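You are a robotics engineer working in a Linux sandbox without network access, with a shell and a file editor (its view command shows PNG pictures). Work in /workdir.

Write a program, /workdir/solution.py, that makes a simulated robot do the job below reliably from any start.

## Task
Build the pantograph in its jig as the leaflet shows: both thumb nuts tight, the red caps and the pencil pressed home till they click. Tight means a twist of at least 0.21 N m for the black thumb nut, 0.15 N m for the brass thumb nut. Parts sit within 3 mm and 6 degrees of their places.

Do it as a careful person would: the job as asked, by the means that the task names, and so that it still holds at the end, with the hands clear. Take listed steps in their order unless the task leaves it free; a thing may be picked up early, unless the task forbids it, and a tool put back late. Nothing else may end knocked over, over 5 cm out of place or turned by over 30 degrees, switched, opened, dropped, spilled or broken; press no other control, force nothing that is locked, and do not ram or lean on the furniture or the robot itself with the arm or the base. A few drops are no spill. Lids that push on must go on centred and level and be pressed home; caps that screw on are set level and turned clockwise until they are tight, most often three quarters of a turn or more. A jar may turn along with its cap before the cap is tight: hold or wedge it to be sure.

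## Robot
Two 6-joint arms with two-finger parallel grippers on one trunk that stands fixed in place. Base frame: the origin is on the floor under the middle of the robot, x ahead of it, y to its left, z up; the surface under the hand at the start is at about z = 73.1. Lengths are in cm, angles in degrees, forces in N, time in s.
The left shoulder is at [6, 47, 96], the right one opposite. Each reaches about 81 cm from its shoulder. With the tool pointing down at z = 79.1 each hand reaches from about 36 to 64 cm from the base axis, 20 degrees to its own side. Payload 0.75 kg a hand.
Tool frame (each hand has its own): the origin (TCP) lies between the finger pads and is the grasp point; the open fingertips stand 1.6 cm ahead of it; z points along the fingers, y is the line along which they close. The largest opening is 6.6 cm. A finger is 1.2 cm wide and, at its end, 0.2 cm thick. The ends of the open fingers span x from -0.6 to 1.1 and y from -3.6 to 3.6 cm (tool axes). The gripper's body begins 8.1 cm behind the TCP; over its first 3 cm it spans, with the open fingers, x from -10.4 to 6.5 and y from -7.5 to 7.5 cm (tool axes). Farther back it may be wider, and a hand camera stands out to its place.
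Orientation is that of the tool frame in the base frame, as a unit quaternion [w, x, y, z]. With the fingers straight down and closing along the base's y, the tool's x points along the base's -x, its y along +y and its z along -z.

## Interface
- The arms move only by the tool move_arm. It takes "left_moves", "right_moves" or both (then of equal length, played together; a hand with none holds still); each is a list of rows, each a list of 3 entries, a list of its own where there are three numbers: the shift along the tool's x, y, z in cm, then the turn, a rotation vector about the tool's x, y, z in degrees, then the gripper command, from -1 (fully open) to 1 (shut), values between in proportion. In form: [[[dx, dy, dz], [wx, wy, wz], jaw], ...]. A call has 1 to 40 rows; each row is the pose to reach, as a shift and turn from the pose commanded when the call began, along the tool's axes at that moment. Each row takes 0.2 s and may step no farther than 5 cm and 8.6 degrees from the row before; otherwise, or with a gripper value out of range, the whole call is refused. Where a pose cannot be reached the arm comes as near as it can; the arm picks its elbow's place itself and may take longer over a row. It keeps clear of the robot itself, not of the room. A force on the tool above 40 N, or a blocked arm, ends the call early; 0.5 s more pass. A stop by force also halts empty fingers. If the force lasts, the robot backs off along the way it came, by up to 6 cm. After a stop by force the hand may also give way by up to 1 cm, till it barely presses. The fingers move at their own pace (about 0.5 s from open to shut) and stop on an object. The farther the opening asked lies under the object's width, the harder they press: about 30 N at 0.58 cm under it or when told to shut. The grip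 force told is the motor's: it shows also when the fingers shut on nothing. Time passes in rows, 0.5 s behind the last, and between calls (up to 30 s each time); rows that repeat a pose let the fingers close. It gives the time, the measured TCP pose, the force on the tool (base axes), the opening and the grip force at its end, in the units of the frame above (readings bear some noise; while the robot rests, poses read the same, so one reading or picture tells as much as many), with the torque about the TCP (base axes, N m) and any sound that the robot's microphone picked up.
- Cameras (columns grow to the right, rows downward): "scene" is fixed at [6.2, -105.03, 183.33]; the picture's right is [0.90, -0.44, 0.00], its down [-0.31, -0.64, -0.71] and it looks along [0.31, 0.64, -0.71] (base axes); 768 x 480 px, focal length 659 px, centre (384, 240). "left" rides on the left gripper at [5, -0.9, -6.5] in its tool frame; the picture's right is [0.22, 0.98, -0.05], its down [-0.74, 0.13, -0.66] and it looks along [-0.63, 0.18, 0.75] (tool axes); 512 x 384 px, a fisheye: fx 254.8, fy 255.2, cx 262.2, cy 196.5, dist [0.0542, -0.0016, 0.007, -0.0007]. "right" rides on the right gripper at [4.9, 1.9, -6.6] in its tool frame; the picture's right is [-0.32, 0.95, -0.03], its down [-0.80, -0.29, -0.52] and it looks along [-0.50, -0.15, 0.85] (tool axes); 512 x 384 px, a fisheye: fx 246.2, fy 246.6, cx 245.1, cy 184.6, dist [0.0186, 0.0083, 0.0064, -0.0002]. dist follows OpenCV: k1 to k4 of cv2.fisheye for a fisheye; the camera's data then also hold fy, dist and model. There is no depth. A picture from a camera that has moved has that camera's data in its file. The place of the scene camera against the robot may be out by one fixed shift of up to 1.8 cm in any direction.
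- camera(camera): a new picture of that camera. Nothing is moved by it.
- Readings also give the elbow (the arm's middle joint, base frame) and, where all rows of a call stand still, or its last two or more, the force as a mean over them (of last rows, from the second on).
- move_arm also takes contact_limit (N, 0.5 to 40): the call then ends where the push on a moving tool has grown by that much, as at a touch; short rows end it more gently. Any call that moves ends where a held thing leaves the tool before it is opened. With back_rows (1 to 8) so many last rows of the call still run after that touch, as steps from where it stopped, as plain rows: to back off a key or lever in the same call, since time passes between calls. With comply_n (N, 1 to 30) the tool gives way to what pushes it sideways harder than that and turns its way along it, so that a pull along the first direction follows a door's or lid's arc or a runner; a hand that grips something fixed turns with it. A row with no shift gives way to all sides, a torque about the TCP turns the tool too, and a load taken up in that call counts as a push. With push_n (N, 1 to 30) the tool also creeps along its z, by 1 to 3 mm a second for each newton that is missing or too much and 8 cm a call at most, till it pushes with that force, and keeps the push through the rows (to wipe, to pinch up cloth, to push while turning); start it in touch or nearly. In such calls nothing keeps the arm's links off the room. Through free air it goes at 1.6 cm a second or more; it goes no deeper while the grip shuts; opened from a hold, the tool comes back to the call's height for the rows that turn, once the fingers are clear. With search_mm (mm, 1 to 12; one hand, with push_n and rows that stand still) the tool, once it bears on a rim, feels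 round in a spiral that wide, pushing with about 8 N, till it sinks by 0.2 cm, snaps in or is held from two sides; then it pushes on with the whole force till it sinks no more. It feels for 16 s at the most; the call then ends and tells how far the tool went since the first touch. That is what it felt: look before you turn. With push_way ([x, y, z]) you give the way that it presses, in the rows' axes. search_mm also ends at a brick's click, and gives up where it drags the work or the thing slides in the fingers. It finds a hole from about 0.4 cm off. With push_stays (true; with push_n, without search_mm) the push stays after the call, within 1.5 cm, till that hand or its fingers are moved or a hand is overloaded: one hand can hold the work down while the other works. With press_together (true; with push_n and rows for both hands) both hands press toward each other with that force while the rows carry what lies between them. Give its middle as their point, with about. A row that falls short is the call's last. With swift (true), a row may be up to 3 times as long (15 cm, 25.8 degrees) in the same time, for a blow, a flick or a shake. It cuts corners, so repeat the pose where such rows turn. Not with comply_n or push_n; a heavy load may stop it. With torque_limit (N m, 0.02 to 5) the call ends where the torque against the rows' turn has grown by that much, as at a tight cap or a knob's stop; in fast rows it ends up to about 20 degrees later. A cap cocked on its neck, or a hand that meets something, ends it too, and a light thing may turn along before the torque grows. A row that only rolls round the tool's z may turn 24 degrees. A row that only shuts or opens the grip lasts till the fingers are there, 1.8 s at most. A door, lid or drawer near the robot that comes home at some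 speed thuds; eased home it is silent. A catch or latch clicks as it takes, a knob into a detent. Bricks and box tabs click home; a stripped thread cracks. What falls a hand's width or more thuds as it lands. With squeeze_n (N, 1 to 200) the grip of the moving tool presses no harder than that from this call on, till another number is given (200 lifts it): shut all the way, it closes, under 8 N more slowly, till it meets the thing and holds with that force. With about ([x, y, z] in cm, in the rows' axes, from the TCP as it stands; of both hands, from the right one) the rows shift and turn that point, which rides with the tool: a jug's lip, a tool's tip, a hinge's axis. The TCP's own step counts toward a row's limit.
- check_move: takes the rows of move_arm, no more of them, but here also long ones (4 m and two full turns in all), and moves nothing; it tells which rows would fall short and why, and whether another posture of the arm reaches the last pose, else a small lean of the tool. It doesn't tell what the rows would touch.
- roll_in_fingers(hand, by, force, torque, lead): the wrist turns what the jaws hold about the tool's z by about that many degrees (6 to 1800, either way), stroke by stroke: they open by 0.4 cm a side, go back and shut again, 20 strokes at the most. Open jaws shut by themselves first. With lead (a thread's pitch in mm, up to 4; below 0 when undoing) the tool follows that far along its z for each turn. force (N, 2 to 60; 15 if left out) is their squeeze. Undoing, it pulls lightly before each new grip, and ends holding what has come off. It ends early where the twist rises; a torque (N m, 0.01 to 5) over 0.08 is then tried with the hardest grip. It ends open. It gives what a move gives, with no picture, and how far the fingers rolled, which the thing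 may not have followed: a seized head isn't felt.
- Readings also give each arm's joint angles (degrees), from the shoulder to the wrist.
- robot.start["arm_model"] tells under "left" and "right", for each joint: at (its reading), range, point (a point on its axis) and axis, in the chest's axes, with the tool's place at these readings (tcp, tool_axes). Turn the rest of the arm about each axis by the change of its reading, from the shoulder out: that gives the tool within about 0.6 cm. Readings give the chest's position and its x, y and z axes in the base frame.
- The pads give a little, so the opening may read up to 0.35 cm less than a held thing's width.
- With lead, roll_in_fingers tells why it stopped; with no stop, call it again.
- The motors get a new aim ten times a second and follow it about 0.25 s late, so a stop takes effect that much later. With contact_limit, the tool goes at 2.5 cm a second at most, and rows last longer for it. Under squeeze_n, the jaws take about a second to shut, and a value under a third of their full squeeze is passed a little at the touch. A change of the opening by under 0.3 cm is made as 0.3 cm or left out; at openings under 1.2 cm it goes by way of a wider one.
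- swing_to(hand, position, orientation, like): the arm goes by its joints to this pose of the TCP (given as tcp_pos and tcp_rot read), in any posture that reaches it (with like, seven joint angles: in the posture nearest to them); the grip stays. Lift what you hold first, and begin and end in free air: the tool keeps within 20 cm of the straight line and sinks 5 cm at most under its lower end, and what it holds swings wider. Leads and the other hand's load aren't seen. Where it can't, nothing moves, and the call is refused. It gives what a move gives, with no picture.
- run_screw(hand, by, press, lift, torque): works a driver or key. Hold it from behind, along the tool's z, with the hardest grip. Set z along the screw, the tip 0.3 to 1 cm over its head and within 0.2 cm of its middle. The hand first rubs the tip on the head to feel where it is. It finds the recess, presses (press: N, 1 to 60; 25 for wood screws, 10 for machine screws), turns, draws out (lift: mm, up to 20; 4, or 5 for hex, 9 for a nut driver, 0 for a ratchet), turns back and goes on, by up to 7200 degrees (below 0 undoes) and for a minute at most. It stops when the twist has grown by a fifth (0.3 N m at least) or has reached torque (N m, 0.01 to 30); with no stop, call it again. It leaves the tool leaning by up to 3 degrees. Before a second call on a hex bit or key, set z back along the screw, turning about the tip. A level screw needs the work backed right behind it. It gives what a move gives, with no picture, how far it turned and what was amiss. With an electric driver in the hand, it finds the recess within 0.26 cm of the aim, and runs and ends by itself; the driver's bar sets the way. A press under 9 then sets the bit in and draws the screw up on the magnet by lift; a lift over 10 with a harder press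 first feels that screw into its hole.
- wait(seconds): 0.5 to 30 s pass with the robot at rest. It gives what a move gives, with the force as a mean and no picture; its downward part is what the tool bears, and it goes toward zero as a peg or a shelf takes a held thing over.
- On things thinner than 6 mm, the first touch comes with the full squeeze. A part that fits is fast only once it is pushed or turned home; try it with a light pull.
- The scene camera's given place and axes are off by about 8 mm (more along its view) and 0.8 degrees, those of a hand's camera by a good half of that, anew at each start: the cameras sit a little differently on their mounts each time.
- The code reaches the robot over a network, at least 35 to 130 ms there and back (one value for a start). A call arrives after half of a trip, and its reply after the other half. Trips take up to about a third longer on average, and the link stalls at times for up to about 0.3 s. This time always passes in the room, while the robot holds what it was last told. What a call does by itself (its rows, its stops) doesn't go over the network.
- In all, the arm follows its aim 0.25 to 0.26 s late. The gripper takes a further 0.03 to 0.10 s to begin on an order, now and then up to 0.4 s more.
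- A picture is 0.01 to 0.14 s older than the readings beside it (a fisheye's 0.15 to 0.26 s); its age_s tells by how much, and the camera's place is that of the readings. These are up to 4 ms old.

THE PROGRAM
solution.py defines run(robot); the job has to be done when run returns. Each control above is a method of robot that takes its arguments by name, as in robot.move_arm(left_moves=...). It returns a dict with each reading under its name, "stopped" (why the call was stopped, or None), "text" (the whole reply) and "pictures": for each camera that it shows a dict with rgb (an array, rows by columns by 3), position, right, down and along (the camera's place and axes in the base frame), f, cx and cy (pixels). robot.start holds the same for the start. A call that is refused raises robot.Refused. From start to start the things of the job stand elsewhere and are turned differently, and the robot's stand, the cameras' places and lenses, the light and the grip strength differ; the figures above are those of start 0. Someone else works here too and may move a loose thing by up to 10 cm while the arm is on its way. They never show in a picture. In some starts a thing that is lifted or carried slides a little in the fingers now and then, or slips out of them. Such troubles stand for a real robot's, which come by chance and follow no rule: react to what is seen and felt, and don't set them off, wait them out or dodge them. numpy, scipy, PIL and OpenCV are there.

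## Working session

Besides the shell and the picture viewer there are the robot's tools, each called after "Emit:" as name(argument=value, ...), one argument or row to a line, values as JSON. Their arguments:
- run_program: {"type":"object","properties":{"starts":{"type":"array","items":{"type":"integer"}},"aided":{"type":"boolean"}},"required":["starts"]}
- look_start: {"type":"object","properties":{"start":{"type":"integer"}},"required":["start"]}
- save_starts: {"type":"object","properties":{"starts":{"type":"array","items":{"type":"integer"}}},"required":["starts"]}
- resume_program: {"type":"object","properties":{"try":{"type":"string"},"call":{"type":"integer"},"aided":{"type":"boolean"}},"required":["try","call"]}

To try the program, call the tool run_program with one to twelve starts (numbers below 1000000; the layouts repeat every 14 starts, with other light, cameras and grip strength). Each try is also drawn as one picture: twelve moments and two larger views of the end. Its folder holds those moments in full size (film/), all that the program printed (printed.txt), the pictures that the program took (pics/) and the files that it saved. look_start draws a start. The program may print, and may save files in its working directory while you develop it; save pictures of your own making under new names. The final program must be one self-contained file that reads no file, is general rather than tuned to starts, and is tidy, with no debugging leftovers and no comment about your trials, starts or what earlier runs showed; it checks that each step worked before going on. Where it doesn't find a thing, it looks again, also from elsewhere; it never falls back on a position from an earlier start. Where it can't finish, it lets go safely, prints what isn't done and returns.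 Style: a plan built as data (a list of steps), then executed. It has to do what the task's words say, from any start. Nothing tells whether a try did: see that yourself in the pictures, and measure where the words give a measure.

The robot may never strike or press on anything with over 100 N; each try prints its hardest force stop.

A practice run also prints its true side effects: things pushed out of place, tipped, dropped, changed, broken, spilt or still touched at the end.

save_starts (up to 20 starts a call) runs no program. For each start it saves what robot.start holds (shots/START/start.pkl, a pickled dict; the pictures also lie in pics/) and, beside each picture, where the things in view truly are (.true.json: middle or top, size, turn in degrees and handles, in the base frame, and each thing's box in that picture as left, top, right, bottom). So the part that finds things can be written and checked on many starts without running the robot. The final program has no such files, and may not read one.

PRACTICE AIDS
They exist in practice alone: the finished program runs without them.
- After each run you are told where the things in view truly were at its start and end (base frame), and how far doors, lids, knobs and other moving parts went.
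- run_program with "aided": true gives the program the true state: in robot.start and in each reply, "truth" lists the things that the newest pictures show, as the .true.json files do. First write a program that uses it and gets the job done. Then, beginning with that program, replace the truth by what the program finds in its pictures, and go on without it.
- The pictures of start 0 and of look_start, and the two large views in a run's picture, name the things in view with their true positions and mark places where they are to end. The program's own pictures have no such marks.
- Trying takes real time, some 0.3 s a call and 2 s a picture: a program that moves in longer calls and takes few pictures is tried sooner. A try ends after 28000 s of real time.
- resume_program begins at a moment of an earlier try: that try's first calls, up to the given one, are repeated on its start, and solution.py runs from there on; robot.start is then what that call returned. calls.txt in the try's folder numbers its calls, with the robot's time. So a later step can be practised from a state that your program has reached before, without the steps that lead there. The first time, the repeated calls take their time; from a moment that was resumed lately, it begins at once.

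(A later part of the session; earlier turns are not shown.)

```bash
cd /workdir && cat src/87_reach.py src/90_plan.py
```

```text
# ------------------------------------------------- beyond the fingers' reach

# A pin slides freely in a bar's hole, so it has to rest on something all the way.  Tipped, it rides up
# the socket's rim on its foot.  Each stage: the bar's lean, how much less the pin leans, and how far
# its foot is short of the place and above the plate.
TIP_OVER = [(15, 14, 0, 0), (40, 15, 0, .3), (65, 15, 0, .55)]
CLIMB_IN = [(65, 15, 3, .55), (65, 15, 1.65, .55), (65, 15, .9, 1.4), (65, 15, .25, 1.45),
            (50, 0, -.15, .95), (35, 0, -.15, .8), (20, 0, -.1, .6), (0, 0, 0, .45),
            (0, 0, -.7, .45), (0, 0, .6, .45), (0, 0, 0, .45)]
HIGHS, BIAS = np.arange(.6, 3.7, .3), 0


class Reacher(Fastener):
    """Works at an apex that the fingers do not reach, with other parts of the kit as tools."""

    def sight_pair(self, arm, thing, across, anew=True):
        """Fits both the held part and a thing next to it to the same views; returns whether both show."""
        views = self.witness(arm, min(thing, arm.held, key=lambda part: part.solid.radius), anew)
        thing.slack = resting(across, .003)
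        return self.in_hand(arm, views) and self.confirm(views, thing, .45)

    def wield(self, arm, eye, T, stages):
        """Leads a pin, whose stem is in the hole at `eye` of the held bar, through the stages."""
        for lean, play, short, high in stages:
            foot = arm.grip @ eye @ turn(2, 30) @ pose(-2.3 * self.scale * turn(0, -play)[:3, 2])
            spot = pose(T[:3, 3]) @ turn(2, bearing((arm.tool @ foot)[:3, 0]))
            arm.creep(spot @ pose(np.array([0, -short, high]) * self.scale) @ turn(0, lean), foot, .15, about(Z))
            print("   wield", lean, (arm.tool @ foot - T)[:3, 3] @ spot[:3, :3], arm.q[1:].round(), tell(self, "pivot pin", T))  #D

    def thread(self, arm, eye, pin, heading):
        """Lowers the hole at `eye` of the held bar over a standing pin."""
        def over(high):
            return pose(pin.T[:3, 3] + high * self.scale * Z, arm.outward(pin.T)) @ turn(2, heading)

        for look in range(4):
            self.hover(arm, over(3.7), arm.grip @ eye, 1.7)
            if self.sight_pair(arm, pin, .15):
                arm.settle(over(4.4), arm.grip @ eye, .06, .2)
                for high in 3.5, 2.6:
                    arm.creep(over(high), arm.grip @ eye, pace=.1)
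                seen = self.sight_pair(arm, pin, .15, anew=False)
                print("   threaded", seen, (arm.held.T @ eye - pin.T)[:3, 3], tell(self, "pivot pin", pin.T))  #D
                if seen and length((arm.held.T @ eye - over(2.6))[:3, 3] / (.3, .3, .7)) < 1:
                    return
        pin.astray = True
        raise Failed(f"the {arm.held.name} does not go over the {pin.name}")

    def lead_in(self, step, pin, place):
        """Stands the pin on the plate, and leads it from there into its socket with a short bar."""
        left, right = self.arms
        bar, eye = self.spare("short bar", place), pose(np.array([PITCH / 2, 0, BAR / 2]) * self.scale)
        stand = Goal(pose(-7 * right.outward(place)[:, 0]) @ place)
        if pin.astray or tilt(pin.T) > 10 or length((pin.T - stand.T)[:3, 3]) > 1.5:
            self.set_down(self.fetch(pin, [stand]), [stand])
        if bar.astray:
            self.refind(bar)
        over = pose(place[:3, 3] + 3 * Z, left.outward(place))
        self.take_hold(bar, [left], over @ np.array([turn(2, 30), turn(0, 30) @ turn(2, -30)]) @ inv(eye))
        home = Goal(bar.T)
        if left.grip[2, 0] < 0:
            left.grip = left.grip @ turn(2, 180)
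        left.withdraw()
        self.thread(left, eye, pin, 26)
        self.park(right)
        self.wield(left, eye, pin.T, TIP_OVER)
        pin.T, pin.astray = place, True
        self.wield(left, eye, place, CLIMB_IN)
        left.creep(raised(bar.T @ eye, 3), left.grip @ eye, pace=.2)
        self.set_down(left, [home])
        self.inspect(pin, place, anew=True)

    def slip_on(self, step, cap, place):
        """Holds the cap exactly over its pin, as low as the fingertips reach there, and lets it slide on."""
        pin = min((part for part in self.parts if part.name == "pivot pin"),
                  key=lambda part: length(part.middle - place[:3, 3]))
        goals = [Goal(raised(place, step.entry * self.scale + high), 0, 10 * high) for high in HIGHS]
        arm = self.fetch(cap, goals)
        for look in range(8):
            if look % 2 == 0:
                over = self.placing(arm, goals).T
                self.hover(arm, over, arm.grip, 0)
            if self.sight_pair(arm, pin, .08, anew=look % 4 == 0):
                over = pose((apply(pin.T, pin.solid.high * Z) + BIAS - over[:3, 3]) * (1, 1, 0)) @ over
                self.st(arm, over, "over %.2f %.2f %s" % (cap.match, pin.match, pin.T[:3, 3] - place[:3, 3]))  #D
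                centred = length((cap.T - over)[:2, 3]) < .04 and tilt(cap.T) < 2
                centred = centred or arm.settle(over, arm.grip, .04, 1, tries=10, give=np.r_[Z, 0, 0, 0])
                if centred and look % 2 and tilt(cap.T) < 3:
                    self.st(arm, raised(over, (place - over)[2, 3] + step.entry * self.scale), "drop %s" % arm.q.round())  #D
                    self.let_go(arm)
                    arm.withdraw()
                    return self.inspect(cap, raised(place, step.proud * self.scale))
        raise Failed(f"the {cap.name} does not come to hang over its pin")

    def perch(self, arm, cap, holder, eye):
        """Stands the held cap over the hole at `eye` of the bar that the other arm holds."""
        bar = holder.held
        eye = inv(bar.T) @ self.placing(arm, [Goal(bar.T @ eye)]).T
        self.hover(arm, bar.T @ eye, arm.grip, 1.2)
        views = self.witness(arm, cap, anew=False)
        for hand in holder, arm:
            before = hand.held.T  #D
            self.in_hand(hand, views)
            print("   pair", hand.held.name, "%.2f" % hand.held.match, difference(hand.held.T, before) * [1, 1, 1, 57, 57, 57])  #D
        arm.settle(raised(bar.T @ eye, .08), arm.grip, .04, .08, tries=8)
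        print("   perched", (cap.T - bar.T @ eye)[:3, 3], arm.q.round(), holder.q.round())  #D
        self.let_go(arm)
        arm.withdraw()

    def rides(self, arm, cap, eye):
        """Whether the cap is seen to stand right over the hole at `eye` of the held bar."""
        cap.T = arm.held.T @ eye
        cap.astray = not self.sight_pair(arm, cap, .15)
        print("   rides", not cap.astray, "%.2f" % cap.match, (inv(arm.held.T) @ cap.T - eye)[:3, 3], "%.1f" % tilt(cap.T))  #D
        return not cap.astray and length((inv(arm.held.T) @ cap.T - eye)[:2, 3]) < .11

    def put_with_cap(self, step, bar, place):
        """Puts the top bar on with a cap standing over its hole, so that the pin comes up into the cap.

        The right hand swings the bar's end out to the left hand for the cap.
        """
        left, right = self.arms
        eye = pose(np.array([-PITCH, 0, BAR]) * self.scale)
        goals = [goal._replace(busy=left) for goal in self.goals(step, place)]
        cap, aloft = self.spare("red cap", place @ eye), raised(place, step.entry + 1.5)
        perch = [Goal(aloft @ turn(2, 30) @ eye, busy=right)]
        self.last_hop(bar, goals)
        self.fetch(cap, perch)
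        self.park(left)
        self.fetch(bar, goals)
        self.hover(right, place, right.grip, step.entry + 2.5)
        self.in_hand(right, self.witness(right, bar))
        right.stride = STRIDE / 8
        try:
            right.creep(aloft @ turn(2, 30), right.grip)
            for _ in range(4):
                self.perch(left, cap, right, eye)
                if self.rides(right, cap, eye):
                    right.creep(aloft, right.grip, pace=.05)
                    if self.rides(right, cap, eye):
                        break
                    right.creep(aloft @ turn(2, 30), right.grip, pace=.05)
                    self.rides(right, cap, eye)
                if cap.astray:
                    raise Failed(f"the {cap.name} has fallen off the {bar.name}")
                self.take_hold(cap, [left]).withdraw()
            else:
                raise Failed(f"the {cap.name} does not keep its place on the {bar.name}")
            cap.T, cap.sought, cap.astray = None, cap.middle, True
            self.insert(right, step, place)
        finally:
            right.stride = STRIDE
        self.inspect(cap, place @ eye, anew=True)
        if not self.sits(cap, raised(place @ eye, .3)):
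            self.fetch(bar, goals).withdraw()
            raise Failed(f"the {cap.name} has not gone onto its pin")

    def prod_cap(self, cap, T):
        """Presses the cap with the pencil for a rod.  The more reach the grasp leaves, the harder the arm can press."""
        if self.clicked():
            return True
        pencil, goal = self.spare("pencil", T), Goal(raised(T, cap.solid.high[2] + .15), -3)
        arm = self.fetch(pencil, [Goal(pose(spare * X) @ goal.T, -3, 24 - 12 * spare) for spare in np.arange(0, 2.1, .4)])
        for _ in range(4):
            before, top = arm.grip, canted(arm, self.placing(arm, [goal]))
            self.hover(arm, top, arm.grip, 1.5)
            cap.T = raised(T, .15)
            seen = self.sight_pair(arm, cap, .05)
            print("   prod", arm.q.round(1), difference(arm.grip, before) * [1, 1, 1, 57, 57, 57], "%.2f %.2f" % (pencil.match, cap.match))  #D
            if seen and length(difference(arm.grip, before)[3:]) < .07:
                top = pose(apply(cap.T, cap.solid.high * Z), top[:3, :3])
                self.land(arm, top)
                self.st(arm, pose(top[:3, 3], (turn(2, bearing(top[:3, 0])))[:3, :3]), "landed")  #D
                self.push(arm, top)
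                arm.withdraw()
                break
        self.recover()
        return self.clicked()


# -------------------------------------------------------------------- the job

# The leaflet's steps.
PLAN = [
    Step("anchor block", ["anchor"], 0, .62),
    Step("tracer pin", ["tracer"], 0, .6),
    Step("pivot pin", ["apex"], 0, .845),
    Step("pivot pin", ["left"], 0, .845),
    Step("pivot pin", ["right"], 0, .845),
    Step("anchor bar", ["anchor", "apex"], DECK, 2.26),
    Step("short bar", ["tracer", "right"], DECK, 2.26),
    Step("short bar", ["tracer", "left"], DECK + BAR, 1.64),
    Step("pencil bar", ["apex", "pencil"], DECK + BAR, 1.64),
    Step("red cap", ["apex"], DECK + 2 * BAR, 1.03, .15, Fastener.press_cap),
    Step("red cap", ["left"], DECK + 2 * BAR, 1.03, .15, Fastener.press_cap),
    Step("red cap", ["right"], DECK + 2 * BAR, 1.03, .15, Fastener.press_cap),
    Step("brass thumb nut", ["tracer"], DECK + 2 * BAR, .86, .7, Fastener.screw),
    Step("black thumb nut", ["anchor"], DECK + BAR, 1., .84, Fastener.screw),
    Step("pencil", ["pencil"], .12, 3.98, .12, Fastener.press_pencil),
]
# What is done differently where the apex lies too far off for the fingers, by the step's index.
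FAR_APEX = {2: dict(put=Reacher.lead_in), 8: dict(put=Reacher.put_with_cap), 9: dict(fasten=Reacher.prod_cap)}


class Builder(Reacher):
    """Carries out the steps."""

    def plan(self):
        """The steps as they suit the place of the jig."""
        top = apply(self.jig.T, np.append(STATIONS["apex"], 3.5) * self.scale)
        spans = []
        for arm in self.arms:
            stretched = np.r_[bearing(top - SHOULDER[arm.side]), HIGHEST[1] + arm.offsets[1], 0, 0, 0, 0]
            spans.append(length(top - links(arm.side, stretched)[1][:3, 3]))
        print("   spans", np.array(spans) - FOREARM - HAND)  #D
        changes = FAR_APEX if min(spans) > FOREARM + HAND + 1.4 else {}
        return [step._replace(**changes.get(k, {})) for k, step in enumerate(PLAN)]

    def place_of(self, step):
        ends = np.array([STATIONS[name] for name in step.stations])
        heading = bearing(ends[1] - ends[0]) if len(ends) > 1 else 90
        return self.jig.T @ pose(np.append(ends.mean(0), step.height) * self.scale) @ turn(2, heading)

    def attempt(self, step, part):
        """One go at a step, from whatever state the part is in; returns whether the step is done."""
        goal, proud = self.place_of(step), step.proud * self.scale
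        begun = raised(goal, proud + .6 * (part.name in TIGHT))
        self.recover()
        if part.setbacks and length(part.middle - apply(goal, part.solid.middle)) < 5:
            self.inspect(part, goal if part.fast else raised(goal, proud), anew=True)
        if not part.fast and not self.sits(part, begun):
            step.put(self, step, part, goal)
        if step.fasten and not part.fast and self.sits(part, begun):
            part.fast = step.fasten(self, part, goal)
            self.inspect(part, goal)
        return self.sits(part, goal) and (part.fast or not step.fasten)

    def carry_out(self, step):
        """Tries a step till it is seen to be done."""
        part = self.spare(step.part, self.place_of(step))
        for arm in self.arms:
            arm.heard = ""
        for part.setbacks in range(8):
            try:
                part.built, trouble = self.attempt(step, part), f"the {part.name} does not sit as it should"
            except (Failed, self.robot.Refused) as failure:
                trouble = str(failure)
            if part.built:
                return
            print("   TROUBLE", step.stations, trouble)  #D
        raise Failed(trouble)

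    def retire(self):
        """Empties the hands and takes them clear of the work."""
        for arm in sorted(self.arms, key=lambda arm: not arm.held) * 2:
            try:
                self.recover()
                self.park(arm)
            except (Failed, self.robot.Refused) as trouble:
                print("Clearing the hands:", trouble)
                if arm.held:
                    self.let_go(arm)


def run(robot):
    builder, steps = Builder(robot), list(PLAN)
    try:
        builder.calibrate()
        builder.survey()
        steps = builder.plan()
        while steps:
            print(checkpoint(builder), steps[0].part, steps[0].stations)  #D
            builder.carry_out(steps[0])
            steps.pop(0)
        print(checkpoint(builder), "end")  #D
        print("The pantograph is built.")
    except (Failed, robot.Refused) as trouble:
        print("Stopped:", trouble)
        print("Not done:", ", ".join(f"{step.part} at {'-'.join(step.stations)}" for step in steps))
    builder.retire()
```

```bash
cd /workdir && cat src/70_planner.py src/80_handling.py
```

```text
# ------------------------------------------------------------ choosing grasps

HOP = 7.                                 # the cost of setting a part down and taking it anew
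Hop = namedtuple("Hop", "arm grasp width to")
# A pose to let a part go in: how far its top then leans away from the arm, what speaks against it,
# and the arm that may not be used for it.
Goal = namedtuple("Goal", "T cant cost busy", defaults=(0, 0, None))


def canted(arm, goal):
    return nudge(goal.T, about(arm.outward(goal.T)[:, 1] * np.radians(goal.cant)))


def strain(arm, q, tools):
    """What speaks against postures: a stretched arm moves jerkily, a straight wrist unsteadily."""
    lean = 180 - tilt(tools)
    terms = [(55 - q[..., 2]) / 16, (q[..., 1] - 64) / 5, (15 - q[..., 4]) / 15, (abs(q[..., 3]) - 45) / 25,
             lean / 45, abs(q[..., 5]) / 120, (abs(q[..., 5]) - 150) / 10, abs(tools[..., 2, 1]) * 5]
    cost = sum(np.maximum(term, 0)**2 for term in terms)
    return np.where(arm.reaches(q) & (lean < 75) & (q[..., 4] > -12), cost, np.inf)


def spun(arm, solid, T):
    """The poses that the solid's symmetry makes the same as T; a round one's start square to the arm."""
    if solid.symmetry == ROUND:
        way = (T[:3, 3] - SHOULDER[arm.side]) * (1, 1, 0) if abs(T[2, 2]) > .85 else Z
        T = T @ turn(2, bearing(T[:3, :3].T @ way))
    return T @ solid.spins


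class Planner(Cell):
    """Finds the grasps, and the halts on the table between them, that take a part to its place."""

    def hindrance(self, arm, q, tools, widths, things):
        """The cost of postures in which the fingers stand open round a part."""
        cost = strain(arm, q, tools)
        for width in np.unique(widths):
            some = (cost < 25) & (widths == width)
            if some.any():
                bodies = arm.bodies(q[some], width + SLOT)
                fingers = self.gaps(bodies[:2] + arm.bodies(q[some], width)[:2], things)
                palm = self.gaps(bodies[2:3], things + self.walls)
                cost[some] += np.where((fingers > .1) & (palm > .3), .25 / np.maximum(fingers, .1)
                                       + 1.2 / np.maximum(palm, .3), np.inf)
        return np.where(cost < 25, cost, np.inf)

    def grasp_costs(self, arm, part, T, things):
        """For each grasp of the part at T, the cost and the tool pose of its best spin."""
        solid = part.solid
        tools = spun(arm, solid, T) @ solid.grasps[:, None]
        cost = self.hindrance(arm, arm.joints_for(tools), tools, solid.widths[:, None], things)
        return cost.min(1) + solid.costs / 2, tools[np.arange(len(cost)), cost.argmin(1)]

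    def halts(self, part, stances=()):
        """Places on the free table before the jig, which both arms reach, to set the part down in."""
        solid, things, goals = part.solid, self.things(part) + self.walls, []
        spots = self.ground(np.array([(x, y) for y in (0, -5, 5, -10, 10) for x in (33, 30, 36)]))
        for stance in stances or solid.stances[part.name in POINTED:1 if tilt(part.T) < 20 else None]:
            for heading in solid.headings(stance, 30):
                gaps = self.gaps([(solid, pose(spots) @ heading)], things, floor=-np.inf)
                if gaps.max() > 1.5:
                    goals.append(Goal(pose(spots[gaps.argmax()]) @ heading))
        return goals

    def next_hop(self, part, goals):
        """The first hop of the best route to one of the goals."""
        things, halts = self.things(part), self.halts(part)
        here, tools = zip(*(self.grasp_costs(arm, part, part.T, things) for arm in self.arms))
        costs = np.array([[self.grasp_costs(arm, part, canted(arm, goal), near)[0] for arm in self.arms]
                          for some, near in ((goals, things), (halts, [self.jig])) for goal in some])
        costs[[[goal.busy is arm for arm in self.arms] for goal in goals + halts]] = np.inf
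        to_go = np.array([goal.cost for goal in goals] + [np.inf] * len(halts))
        for _ in range(3):
            onward = (costs + to_go[:, None, None]).min(0)
            to_go[len(goals):] = HOP + (costs[len(goals):] + onward).min((1, 2))
        total = np.array(here) + costs + to_go[:, None, None]
        total += self.random.uniform(0, 1.5 * part.setbacks, total.shape[1:])
        if not np.isfinite(total.min()):
            raise Failed(f"no grasp takes the {part.name} to its place")
        to, side, k = np.unravel_index(total.argmin(), total.shape)
        return Hop(self.arms[side], inv(part.T) @ tools[side][k], part.solid.widths[k],
                   halts[to - len(goals)] if to >= len(goals) else None)

    def placing(self, arm, goals):
        """Of the goals, in all the turns that are as good, the one best reached with the part as it is held."""
        poses = np.array([spun(arm, arm.held.solid, canted(arm, goal)) for goal in goals])
        if arm.held.solid.symmetry == ROUND:
            poses = poses @ turn(2, 90 - bearing(arm.grip[1, :3]))
        for short in (0, .2, .4, .8, 1.5):
            tools = pose(-short * arm.outward(goals[0].T)[:, 0]) @ poses @ inv(arm.grip)
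            q = arm.joints_for(tools)
            cost = np.minimum(self.hindrance(arm, q, tools, np.array(arm.width), self.things(arm.held)),
                              strain(arm, q, tools) + 25) + np.array([[goal.cost] for goal in goals])
            if np.isfinite(cost.min()):
                k, spin = np.unravel_index(cost.argmin(), cost.shape)
                return goals[k]._replace(T=goals[k].T @ inv(canted(arm, goals[k])) @ poses[k, spin])
        raise Failed(f"the {arm.held.name} cannot reach its place as it is held")


# ---------------------------------------------------------------- handling


class Handler(Planner):
    """Takes parts up, carries them and lets them go."""

    def hover(self, arm, T, grip, height):
        """Brings `grip` that high over T, with the shoulder already as it should be at T."""
        tool = T @ inv(grip)
        inward = unit(SHOULDER[arm.side] - tool[:3, 3])
        starts = arm.joints_for(pose(np.outer([0, .5, 1, 2, 4], inward)) @ tool)
        starts = starts[np.isfinite(starts).all(1)]
        if not len(starts):
            raise Failed(f"the {arm.side} arm is too short")
        q = starts[0]
        if abs(q[4]) < 10:
            q = q + q[3] * np.array([0, 0, 0, -1, 0, 1])
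        q[1] = min(q[1], HIGHEST[1] + arm.offsets[1])
        q = arm.near(q, raised(T, height), grip=grip, give=nodding(q))
        self.travel(arm, q, rest=2, first=True)

    def refind(self, part):
        """Looks for a part that is not where it was thought to be, ever more widely."""
        last = part.middle
        for misses, (reach, distance) in enumerate(((12, 22), (20, 28), (32, 34))):
            arm = min(self.arms, key=lambda arm: length(last - SHOULDER[arm.side]))
            self.park(self.other(arm))
            views = self.look(arm, self.ground(last[None]), distance, 4, floor=12, skip=[part])
            if self.search(views, part, last, reach, misses):
                return
        raise Failed(f"the {part.name} is nowhere to be seen")

    def grasp(self, part, hop):
        arm = hop.arm
        arm.opening = min(hop.width + SLOT, OPEN)
        self.hover(arm, part.T @ hop.grasp, np.eye(4), 2.5)
        part.slack = resting(.1, .12 / part.solid.radius, .03, .004)
        if not self.confirm([self.picture(arm)], part, .45):
            part.astray = True
            raise Failed(f"the {part.name} is not where it was")
        tip = pose(FINGERTIP)
        target = part.T @ hop.grasp @ tip
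        arm.creep(raised(target, .4), tip, pace=.6)
        arm.settle(target, tip, .09, .1, tries=4)
        arm.fingers(0)
        if not hop.width - .7 < arm.width < hop.width + .25 or arm.width < .1:
            arm.fingers(hop.width + SLOT)
            part.astray = True
            raise Failed(f"the fingers missed the {part.name}")
        arm.held, arm.grip = part, inv(arm.tool) @ part.T
        arm.grip[1, 3] = 0
        part.T = arm.tool @ arm.grip
        print("   picked", arm.side, "w %.2f/%.2f" % (arm.width, hop.width), "m %.2f" % part.match, "lean %d" % (180 - tilt(hop.grasp)), apply(inv(arm.grip), FINGERTIP), apply(hop.grasp, FINGERTIP))  #D

    def take_hold(self, part, arms, later=()):
        """Grasps the part with whichever of the arms does that best, minding the poses it is to have later."""
        things = self.things(part)
        costs, tools = map(np.array, zip(*(self.grasp_costs(arm, part, part.T, things) for arm in arms)))
        for T in later:
            costs += [self.grasp_costs(arm, part, T, things)[0] for arm in arms]
        if not np.isfinite(costs.min()):
            raise Failed(f"no hand gets at the {part.name}")
        side, k = np.unravel_index(costs.argmin(), costs.shape)
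        self.grasp(part, Hop(arms[side], inv(part.T) @ tools[side, k], part.solid.widths[k], None))
        return arms[side]

    def in_hand(self, arm, views):
        """Finds how the held part sits in the fingers: about as it did, or else slid a good way."""
        part, tool, fits = arm.held, arm.tool, []
        lever = part.T[:3, 3] - apply(tool, FINGERTIP - .4 * Z)
        swing = min(1, 4 / part.solid.radius)
        for loose in (1, 4):
            shifts = [np.r_[shift, 0, 0, 0] for shift in (tool[:3, :3] * (.1 * loose, .05, .1 * loose)).T]
            spins = (tool[:3, :3] * (.03, .05 * loose, .03) * swing).T
            part.slack = np.array(shifts + [np.r_[np.cross(spin, lever), spin] for spin in spins]).T
            part.T = tool @ arm.grip
            if self.confirm(views, part, .5):
                fits.append((part.match - .015 * loose, part.T))
        if fits:
            part.match, part.T = max(fits, key=lambda found: found[0])
            arm.grip = inv(tool) @ part.T
        return bool(fits)

    def let_go(self, arm):
        arm.held = None
        arm.fingers(arm.width + SLOT)

    def set_down(self, arm, goals):
        part, (T, _, loosely, _) = arm.held, self.placing(arm, goals)
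        self.hover(arm, T, arm.grip, 1.2)
        self.in_hand(arm, [self.picture(arm)])
        arm.settle(raised(T, .1), arm.grip, .3, .1, tries=3)
        self.let_go(arm)
        part.T, part.astray = pose(np.append(part.T[:2, 3], T[2, 3]), T[:3, :3]), bool(loosely)
        arm.withdraw()
        self.park(arm)

    def fetch(self, part, goals):
        """Returns the arm that holds the part in a grasp with which it reaches a goal."""
        return self.lift(part, self.last_hop(part, goals))

    def last_hop(self, part, goals):
        """Takes the part through the halts that it needs; returns the hop from there to a goal."""
        for _ in range(5):
            if part.astray:
                self.refind(part)
            if part.name == "pencil bar" and tilt(part.T) > 90:
                self.turn_over(part)
                continue
            hop = self.next_hop(part, goals)
            if hop.to is None:
                return hop
            self.set_down(self.lift(part, hop), [hop.to])
        raise Failed(f"the {part.name} does not come to lie as it should")

    def turn_over(self, bar):
        """Holds an overturned bar out to the other hand, which takes it from the far side and lays it down."""
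        giver = self.take_hold(bar, self.arms)
        taker = self.other(giver)
        self.park(taker)
        meeting = pose((36, 0, 100)) @ leaning(bearing(SHOULDER[taker.side] * Y), 90, 180)
        self.travel(giver, rolled_over(giver.joints_for(meeting)), rest=2)
        held_at = apply(inv(giver.grip), FINGERTIP)[0]
        spot = apply(bar.T, (held_at - np.copysign(3.5, held_at), 0, BAR * self.scale / 2))
        grasp = inv(bar.T) @ pose(spot, meeting[:3, :3]) @ turn(0, 180) @ pose(.7 * Z - FINGERTIP)
        taker.opening = OPEN
        self.travel(taker, rolled_over(taker.joints_for(bar.T @ grasp @ pose(-5 * Z))), rest=2)
        bar.slack = resting(.3, .02, .3, .02)
        before = bar.T  #D
        self.confirm([self.picture(taker)], bar, .4)
        print("   handed", bar.match, difference(bar.T, before), giver.q, taker.q)  #D
        taker.settle(bar.T @ grasp, np.eye(4), .15, .5)
        grip = inv(taker.tool) @ bar.T
        taker.fingers(0)
        if abs(taker.width - giver.width) > .3:
            taker.fingers(OPEN)
            giver, taker = taker, giver
        else:
            self.let_go(giver)
            taker.held, taker.grip = bar, grip
        giver.follow(giver.shift(giver.q, -6 * giver.tool[:3, 2]))
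        self.park(giver)
        self.set_down(taker, self.halts(bar, [pose(.8 * Z), pose(2.1 * Z) @ turn(0, 180)]))
        bar.astray = True

    def lift(self, part, hop):
        self.grasp(part, hop)
        hop.arm.creep(raised(part.T, 4.6 if part.name == "pencil" else 1.5), hop.arm.grip)
        return hop.arm

    def recover(self):
        """Puts down what the hands still hold; as it hangs in the fingers, if it can't be set down firmly."""
        for arm in self.arms:
            if arm.held:
                hung = turn(1, 180) @ arm.grip
                hung = raised(hung, max(1.9, -apply(hung, arm.held.solid.corners)[:, 2].min()))
                loosely = [goal._replace(cost=20) for goal in self.halts(arm.held, [hung])]
                self.set_down(arm, self.halts(arm.held) + loosely)

    def spare(self, name, T):
        """The part of that name, not yet built in, that is handiest for the place T."""
        return min((part for part in self.parts if part.name == name and not part.built),
                   key=lambda part: length(part.middle - T[:3, 3]) + 20 * part.astray)
```

```bash
cd /workdir && cat src/82_fitting.py src/85_fasten.py
```

```text
# ----------------------------------------------------------- putting in place

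TIGHT = {"brass thumb nut": .15, "black thumb nut": .21}     # N m


class Fitter(Handler):
    """Puts parts into their sockets and onto their pins, and sees whether they sit."""

    def witness(self, arm, part, anew=True):
        """A view of the part from the hand that works on it, and if possible one from the other hand."""
        other, views = self.other(arm), [self.picture(arm)]
        if not anew:
            return views + [self.picture(other)]
        try:
            return self.look(other, apply(part.T, part.solid.inner), 11 + part.solid.radius, 1, views, skip=[part])
        except Failed:
            return views

    def st(self, arm, mouth, word):  #D
        d, axes = difference(arm.held.T, mouth), arm.outward(mouth)  #D
        print("   " + word, d[:3] @ axes, np.degrees(d[3:] @ axes).round(1), (arm.force @ axes).round())  #D
  #D
    def goals(self, step, place):
        """The ways to bring a part to its place.  Leaning towards the arm, it reaches a far place best."""
        ways = {"anchor block": [(.3, 4.5, 0)], "tracer pin": [(0, 5, 0)], "pencil": [(2.1, 0, 0)],
                "pivot pin": [(0, 9, 0), (.1, -10, 1), (.4, -12.5, 3)],
                "red cap": [(.3, 0, 0)] + [(.55, -cant, 2 + cant / 3) for cant in (2.5, 5, 7.5, 10, 12.5, 15)]}
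        return [Goal(raised(place, high * self.scale), cant, cost)
                for high, cant, cost in ways.get(step.part, [(step.proud + .15, 0, 0)])]

    def sweep(self, arm, mouth, cant):
        """Dips the held part's low edge into its socket and slides it to the wall; returns whether it sank."""
        axes, block = arm.outward(mouth), arm.held.name == "anchor block"
        aside = self.random.normal(0, .03)
        outs = (-.45, -.7, -.05) if block else (-.1, -.4, 0) if cant > 0 else (.15, .15, -.35)
        ups = (1. if arm.held.name in POINTED else .5, -.3, -.6)
        above, landed, swept = (pose(axes @ (out, aside, up)) @ mouth for out, up in zip(outs, ups))
        arm.settle(above, arm.grip, .1, .2)
        self.st(arm, mouth, "settled")  #D
        arm.creep(landed, arm.grip, pace=.2)
        self.st(arm, mouth, "landed")  #D
        arm.creep(swept, arm.grip, pace=.04)
        self.st(arm, mouth, "swept")  #D
        arm.creep(raised(mouth, -.7), arm.grip, pace=.1)
        self.st(arm, mouth, "sunk")  #D
        return (arm.held.T - mouth)[2, 3] < (-.35 if block else -.2)

    def tug(self, arm):
        """Whether the held part resists a light pull to the side."""
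        start = arm.held.T
        axes = arm.outward(start)
        arm.creep(pose(axes @ (0, 1, -.03)) @ start, arm.grip)
        moved = (arm.held.T - start)[:3, 3] @ axes[:, 1]
        print("   tug", (arm.held.T - start)[:3, 3] @ axes)  #D
        if moved < .3:
            arm.creep(start, arm.grip)
        return moved < .3

    def lower(self, arm, T):
        """Takes the held part down to T bit by bit, so as not to force it; returns whether to let it go.

        The pencil's point finds the sleeve by itself, and drawn out again it would lift the linkage.
        """
        stalls, pointed = 0, arm.held.name in POINTED
        while stalls < 3:
            gap = (arm.held.T - T)[:3, 3]
            if length(gap[:2]) > .45 + pointed or gap[2] < .22:
                return length(gap[:2]) < .45 + pointed
            T = pose(.5 * pointed * gap * (1, 1, 0)) @ T
            arm.creep(raised(T, max(gap[2] - .7, -.1)), arm.grip, pace=.15)
            self.st(arm, T, "lower")  #D
            stalls += (arm.held.T - T)[2, 3] > gap[2] - .15
        return pointed

    def peck(self, arm, mouth):
        """Sets the held part on what it goes onto, a few times if need be; returns whether it went on.

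        Pressed down, a part slides away from the arm, so it is landed short.  A nut that has caught
        its thread has hardly sunk, but would take the linkage along if it were lifted again.
        """
        part = arm.held
        ends = np.outer([-1, 1], X) * max(0, part.solid.high[0] - 1.7)
        for spread in (0, .03, .05, .07):
            spot = pose(arm.outward(mouth) @ self.random.normal((-.1, 0, 0), (spread, spread, 0))) @ mouth
            arm.settle(raised(spot, .7 if part.name in TIGHT else .3), arm.grip, .08, .2, points=ends)
            self.st(arm, mouth, "settled")  #D
            for depth in (.15, .55):
                arm.creep(raised(spot, -depth), arm.grip, pace=.1)
                self.st(arm, mouth, "pecked")  #D
            sunk = (mouth - part.T)[2, 3]
            if (sunk > .04 or self.tug(arm)) if part.name in TIGHT else sunk > .23:
                return True
        return False

    def put(self, step, part, place):
        self.insert(self.fetch(part, self.goals(step, place)), step, place)

    def insert(self, arm, step, place):
        """Lowers the held part till it goes in, lets it go and looks at it."""
        part, seat = arm.held, place[2, 3]
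        clear = 1.7 if part.name in POINTED or part.solid.radius > 10 else 1.1
        for look in range(6):
            goal = self.placing(arm, self.goals(step, place))
            mouth = raised(canted(arm, goal), seat + step.entry * self.scale - goal.T[2, 3])
            self.hover(arm, canted(arm, goal), arm.grip, (mouth - goal.T)[2, 3] + clear)
            before = arm.grip
            seen = self.in_hand(arm, self.witness(arm, part, anew=look % 2 == 0))
            print("   grip", difference(arm.grip, before) * [1, 1, 1, 57, 57, 57], "m %.2f" % part.match, arm.q.round(1), goal.cant, "" if seen else "in_hand failed")  #D
            if not seen and look < 2 or length(difference(arm.grip, before)[3:]) > .07:
                continue
            if step.height == 0:
                done = self.sweep(arm, mouth, goal.cant)
            else:
                done = self.peck(arm, mouth) and (part.name in TIGHT or self.lower(arm, canted(arm, goal)))
            if done:
                self.let_go(arm)
                arm.withdraw()
                return self.inspect(part, raised(goal.T, seat + step.proud * self.scale - goal.T[2, 3]))
        raise Failed(f"the {part.name} does not go in")

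    def inspect(self, part, T, anew=False):
        """Looks for the part at about T: with the hands that are near, or else from new places."""
        part.T = raised(T, .1)
        part.slack = resting(.08, .1 / part.solid.radius, .3, .1 / max(part.solid.radius, 2))
        views = [self.picture(arm) for arm in self.arms if not anew and not self.parked(arm)]
        part.astray = len(views) < 2 or not self.confirm(views, part, .45)
        if part.astray:
            arm = min(self.arms, key=lambda arm: length(part.middle - SHOULDER[arm.side]))
            views = self.look(arm, apply(part.T, part.solid.inner), 11 + part.solid.radius,
                              1 if views else 3, views, skip=[part])
            part.astray = not self.confirm(views, part, .45)
        print("   seated", not part.astray, "%.2f" % part.match, part.seen, difference(part.T, T) * [1, 1, 1, 57, 57, 57])  #D

    def sits(self, part, T):
        """Whether the part was last seen at T, or lower."""
        if part.astray:
            return False
        marks = np.array([-X, X, Z]) * (part.solid.high if part.solid.symmetry < ROUND else 2 * Z)
        gaps = apply(part.T, marks) - apply(T @ part.solid.spins, marks)
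        return bool(((length(gaps[..., :2]) < .4) & (gaps[..., 2] < .2)).all(1).any())


# A step of the work: the part, the stations under its ends, and its height over the plate; how much
# higher it first meets what it goes into or onto; how much higher it rests till it is made fast; what
# makes it fast, and what puts it in place.
Step = namedtuple("Step", "part stations height entry proud fasten put", defaults=(0, None, Fitter.put))


# --------------------------------------------------------------- making fast

THREAD = .1                              # how far a nut sinks in a turn


class Fastener(Fitter):
    """Presses parts home and tightens nuts."""

    def touch(self, cap, arms):
        """Brings the shut fingertips of one of the arms down on a cap, as its `grip`; returns arm and pose."""
        top, leans, choices = pose(apply(cap.T, cap.solid.high * Z)), np.arange(0, 68, 1.5), []
        tips = FINGERTIP + np.outer(leans > 0, .4 * X)
        for arm, short in itertools.product(arms, (0, .2, .4, .6)):
            spot = pose(-short * arm.outward(top)[:, 0]) @ top
            tools = spot @ leaning(bearing(top[:3, 3] - SHOULDER[arm.side]), leans, 0) @ pose(-tips)
            q = arm.joints_for(tools)
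            costs = self.hindrance(arm, q, tools, np.array(0.), self.things(cap)) + 40 * short**2
            costs += np.fmax(q[:, 1] - arm.offsets[1] - 66, 0)**2
            choices.append((costs.min(), arm, tools[costs.argmin()], spot))
        cost, arm, tool, spot = min(choices, key=lambda choice: choice[0])
        if not np.isfinite(cost):
            raise Failed(f"no fingertip gets at the {cap.name}")
        arm.opening, arm.grip = 0, inv(tool) @ spot
        self.hover(arm, spot, arm.grip, 1.5)
        self.land(arm, spot)
        print("   touch", arm.side, arm.q.round(1), (arm.tool @ arm.grip - top)[:3, 3] @ arm.outward(top))  #D
        return arm, spot

    def land(self, arm, T):
        arm.settle(raised(T, .3), arm.grip, .1, .2, tries=4)
        arm.creep(raised(T, -.1), arm.grip, pace=.1)

    def push(self, arm, T):
        """Bears down along T's axis ever harder, rocking a little so that nothing binds, till it clicks."""
        q, out, slant = arm.q, 0, -T[:3, 2] @ arm.outward(T)[:, 0]
        for force in (5, 10, 14, 18, 22, 26, 29, 32):
            going = arm.bear([q] * 6, force, slant * force + out + 5 * np.array([0, -1, -1, 1, 1, 0]))
            drift = (arm.tool @ arm.grip - T)[:3, 3] @ arm.outward(T)
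            print("   F%d" % force, "%.1f" % out, drift, (arm.force @ arm.outward(T)).round())  #D
            if not going or self.clicked() or arm.force[2] > 31 or length(drift) > .9:
                break
            out = np.clip(out - 15 * drift[0], -10, 10)
        arm.ease()

    def clicked(self):
        return any("snap" in arm.heard for arm in self.arms)

    def press_cap(self, cap, T):
        arm, top = self.touch(cap, self.arms)
        self.push(arm, top)
        arm.withdraw()
        return self.clicked()

    def press_pencil(self, pencil, T):
        """The pencil's bar would tip over its rest, so the left hand holds the linkage down meanwhile."""
        left, right = self.arms
        cap = max((part for part in self.parts if part.name == "red cap"), key=lambda part: part.T[1, 3])
        self.take_hold(pencil, [right])
        q = self.touch(cap, [left])[0].q
        for force in (5, 10, 14):
            left.bear([q] * 2, force)
        self.push(right, pencil.T)
        left.ease()
        left.withdraw()
        right.settle(pose((T - pencil.T)[:3, 3] * (1, 1, 0)) @ pencil.T, right.grip, .08, .3, tries=3)
        self.let_go(right)
        right.withdraw()
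        return self.clicked()

    def wrench(self, T):
        """The arm, and the nut's frame on its tool, that best suit turning a nut at T."""
        choices = []
        for arm, lean in itertools.product(self.arms, np.r_[0, 7.5:40:2.5]):
            axes = leaning(bearing(T[:3, 3] - SHOULDER[arm.side]), lean, 0)
            tool = pose(T[:3, 3] + Z) @ axes @ pose((-lean / 200, 0, .35 + lean / 150) - FINGERTIP)
            cost = strain(arm, arm.joints_for(tool), tool) + lean / 8 + 1.2 * (lean > 0)
            choices.append((cost, arm, inv(tool) @ T))
        return min(choices, key=lambda choice: choice[0])[1:]

    def tighten(self, arm, T, width):
        """Turns on by little steps while the fingers hold the nut well; yields the torques that it bears."""
        last = 0
        for q in arm.arc(arm.tool @ arm.grip, arm.grip, -3)[:25]:
            if not arm.bear([q] * 2, 10) or arm.width < width - .35 or (T - arm.tool @ arm.grip)[2, 3] > .5:
                return
            print("   twist %.2f w %.2f" % (arm.twist, arm.width))  #D
            yield (last + arm.twist) / 2
            last = arm.twist

    def screw(self, nut, T):
        """Runs a nut that sits on its stud down, stroke by stroke; returns whether it is tight with a margin."""
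        arm, grip = self.wrench(T)
        width, height, margin, tight = nut.solid.widths[0], nut.T[2, 3] - T[2, 3], 1.5, False
        self.park(self.other(arm))
        arm.opening, arm.grip = width + SLOT, grip
        while height > -.4 and not tight:
            place = raised(T, max(height, 0))
            if (arm.adrift or length((arm.tool @ grip - place)[:3, 3]) > 1
                    or abs(arm.q[1] - arm.joints_for(place @ inv(grip))[1]) > 2):
                self.hover(arm, place, grip, 2)
                arm.creep(raised(place, .5), grip)
            arm.follow(arm.arc(raised(place, .5), grip, 7.5))
            place = pose(place[:3, 3]) @ turn(2, bearing((arm.tool @ grip)[:3, 0]))
            arm.settle(place, grip, .12, .15, give=arm.hinge(arm.q, grip))
            arm.fingers(0)
            if abs(arm.width - width) > .4:
                nut.astray = True
                arm.fingers(width + SLOT)
                raise Failed(f"the fingers missed the {nut.name}")
            stroke = arm.arc(raised(place, (arm.tool @ grip - place)[2, 3]), grip, -6)
            height -= THREAD * max(len(stroke), 8) / 60
            arm.trim[:] = 0
            if not arm.bear(stroke, 12, torque_limit=.1):
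                twists = [0]
                for twist in self.tighten(arm, T, width):
                    twists.append(twist - .03)
                    tight = twists[-1] > margin * TIGHT[nut.name]
                    if tight or len(twists) > 5 and max(twists) < .06:
                        break
                if max(twists) > TIGHT[nut.name]:
                    margin = max(margin - .2, 1.1)
            print("   stroke", len(stroke), difference(arm.tool @ grip, T)[:3], arm.q[[1, 2, 5]].round(1), "%.1f" % tilt(arm.tool @ grip), arm.force.round(), "%.2f" % arm.twist)  #D
            arm.ease()
            arm.fingers(width + SLOT)
        arm.withdraw()
        return tight
```

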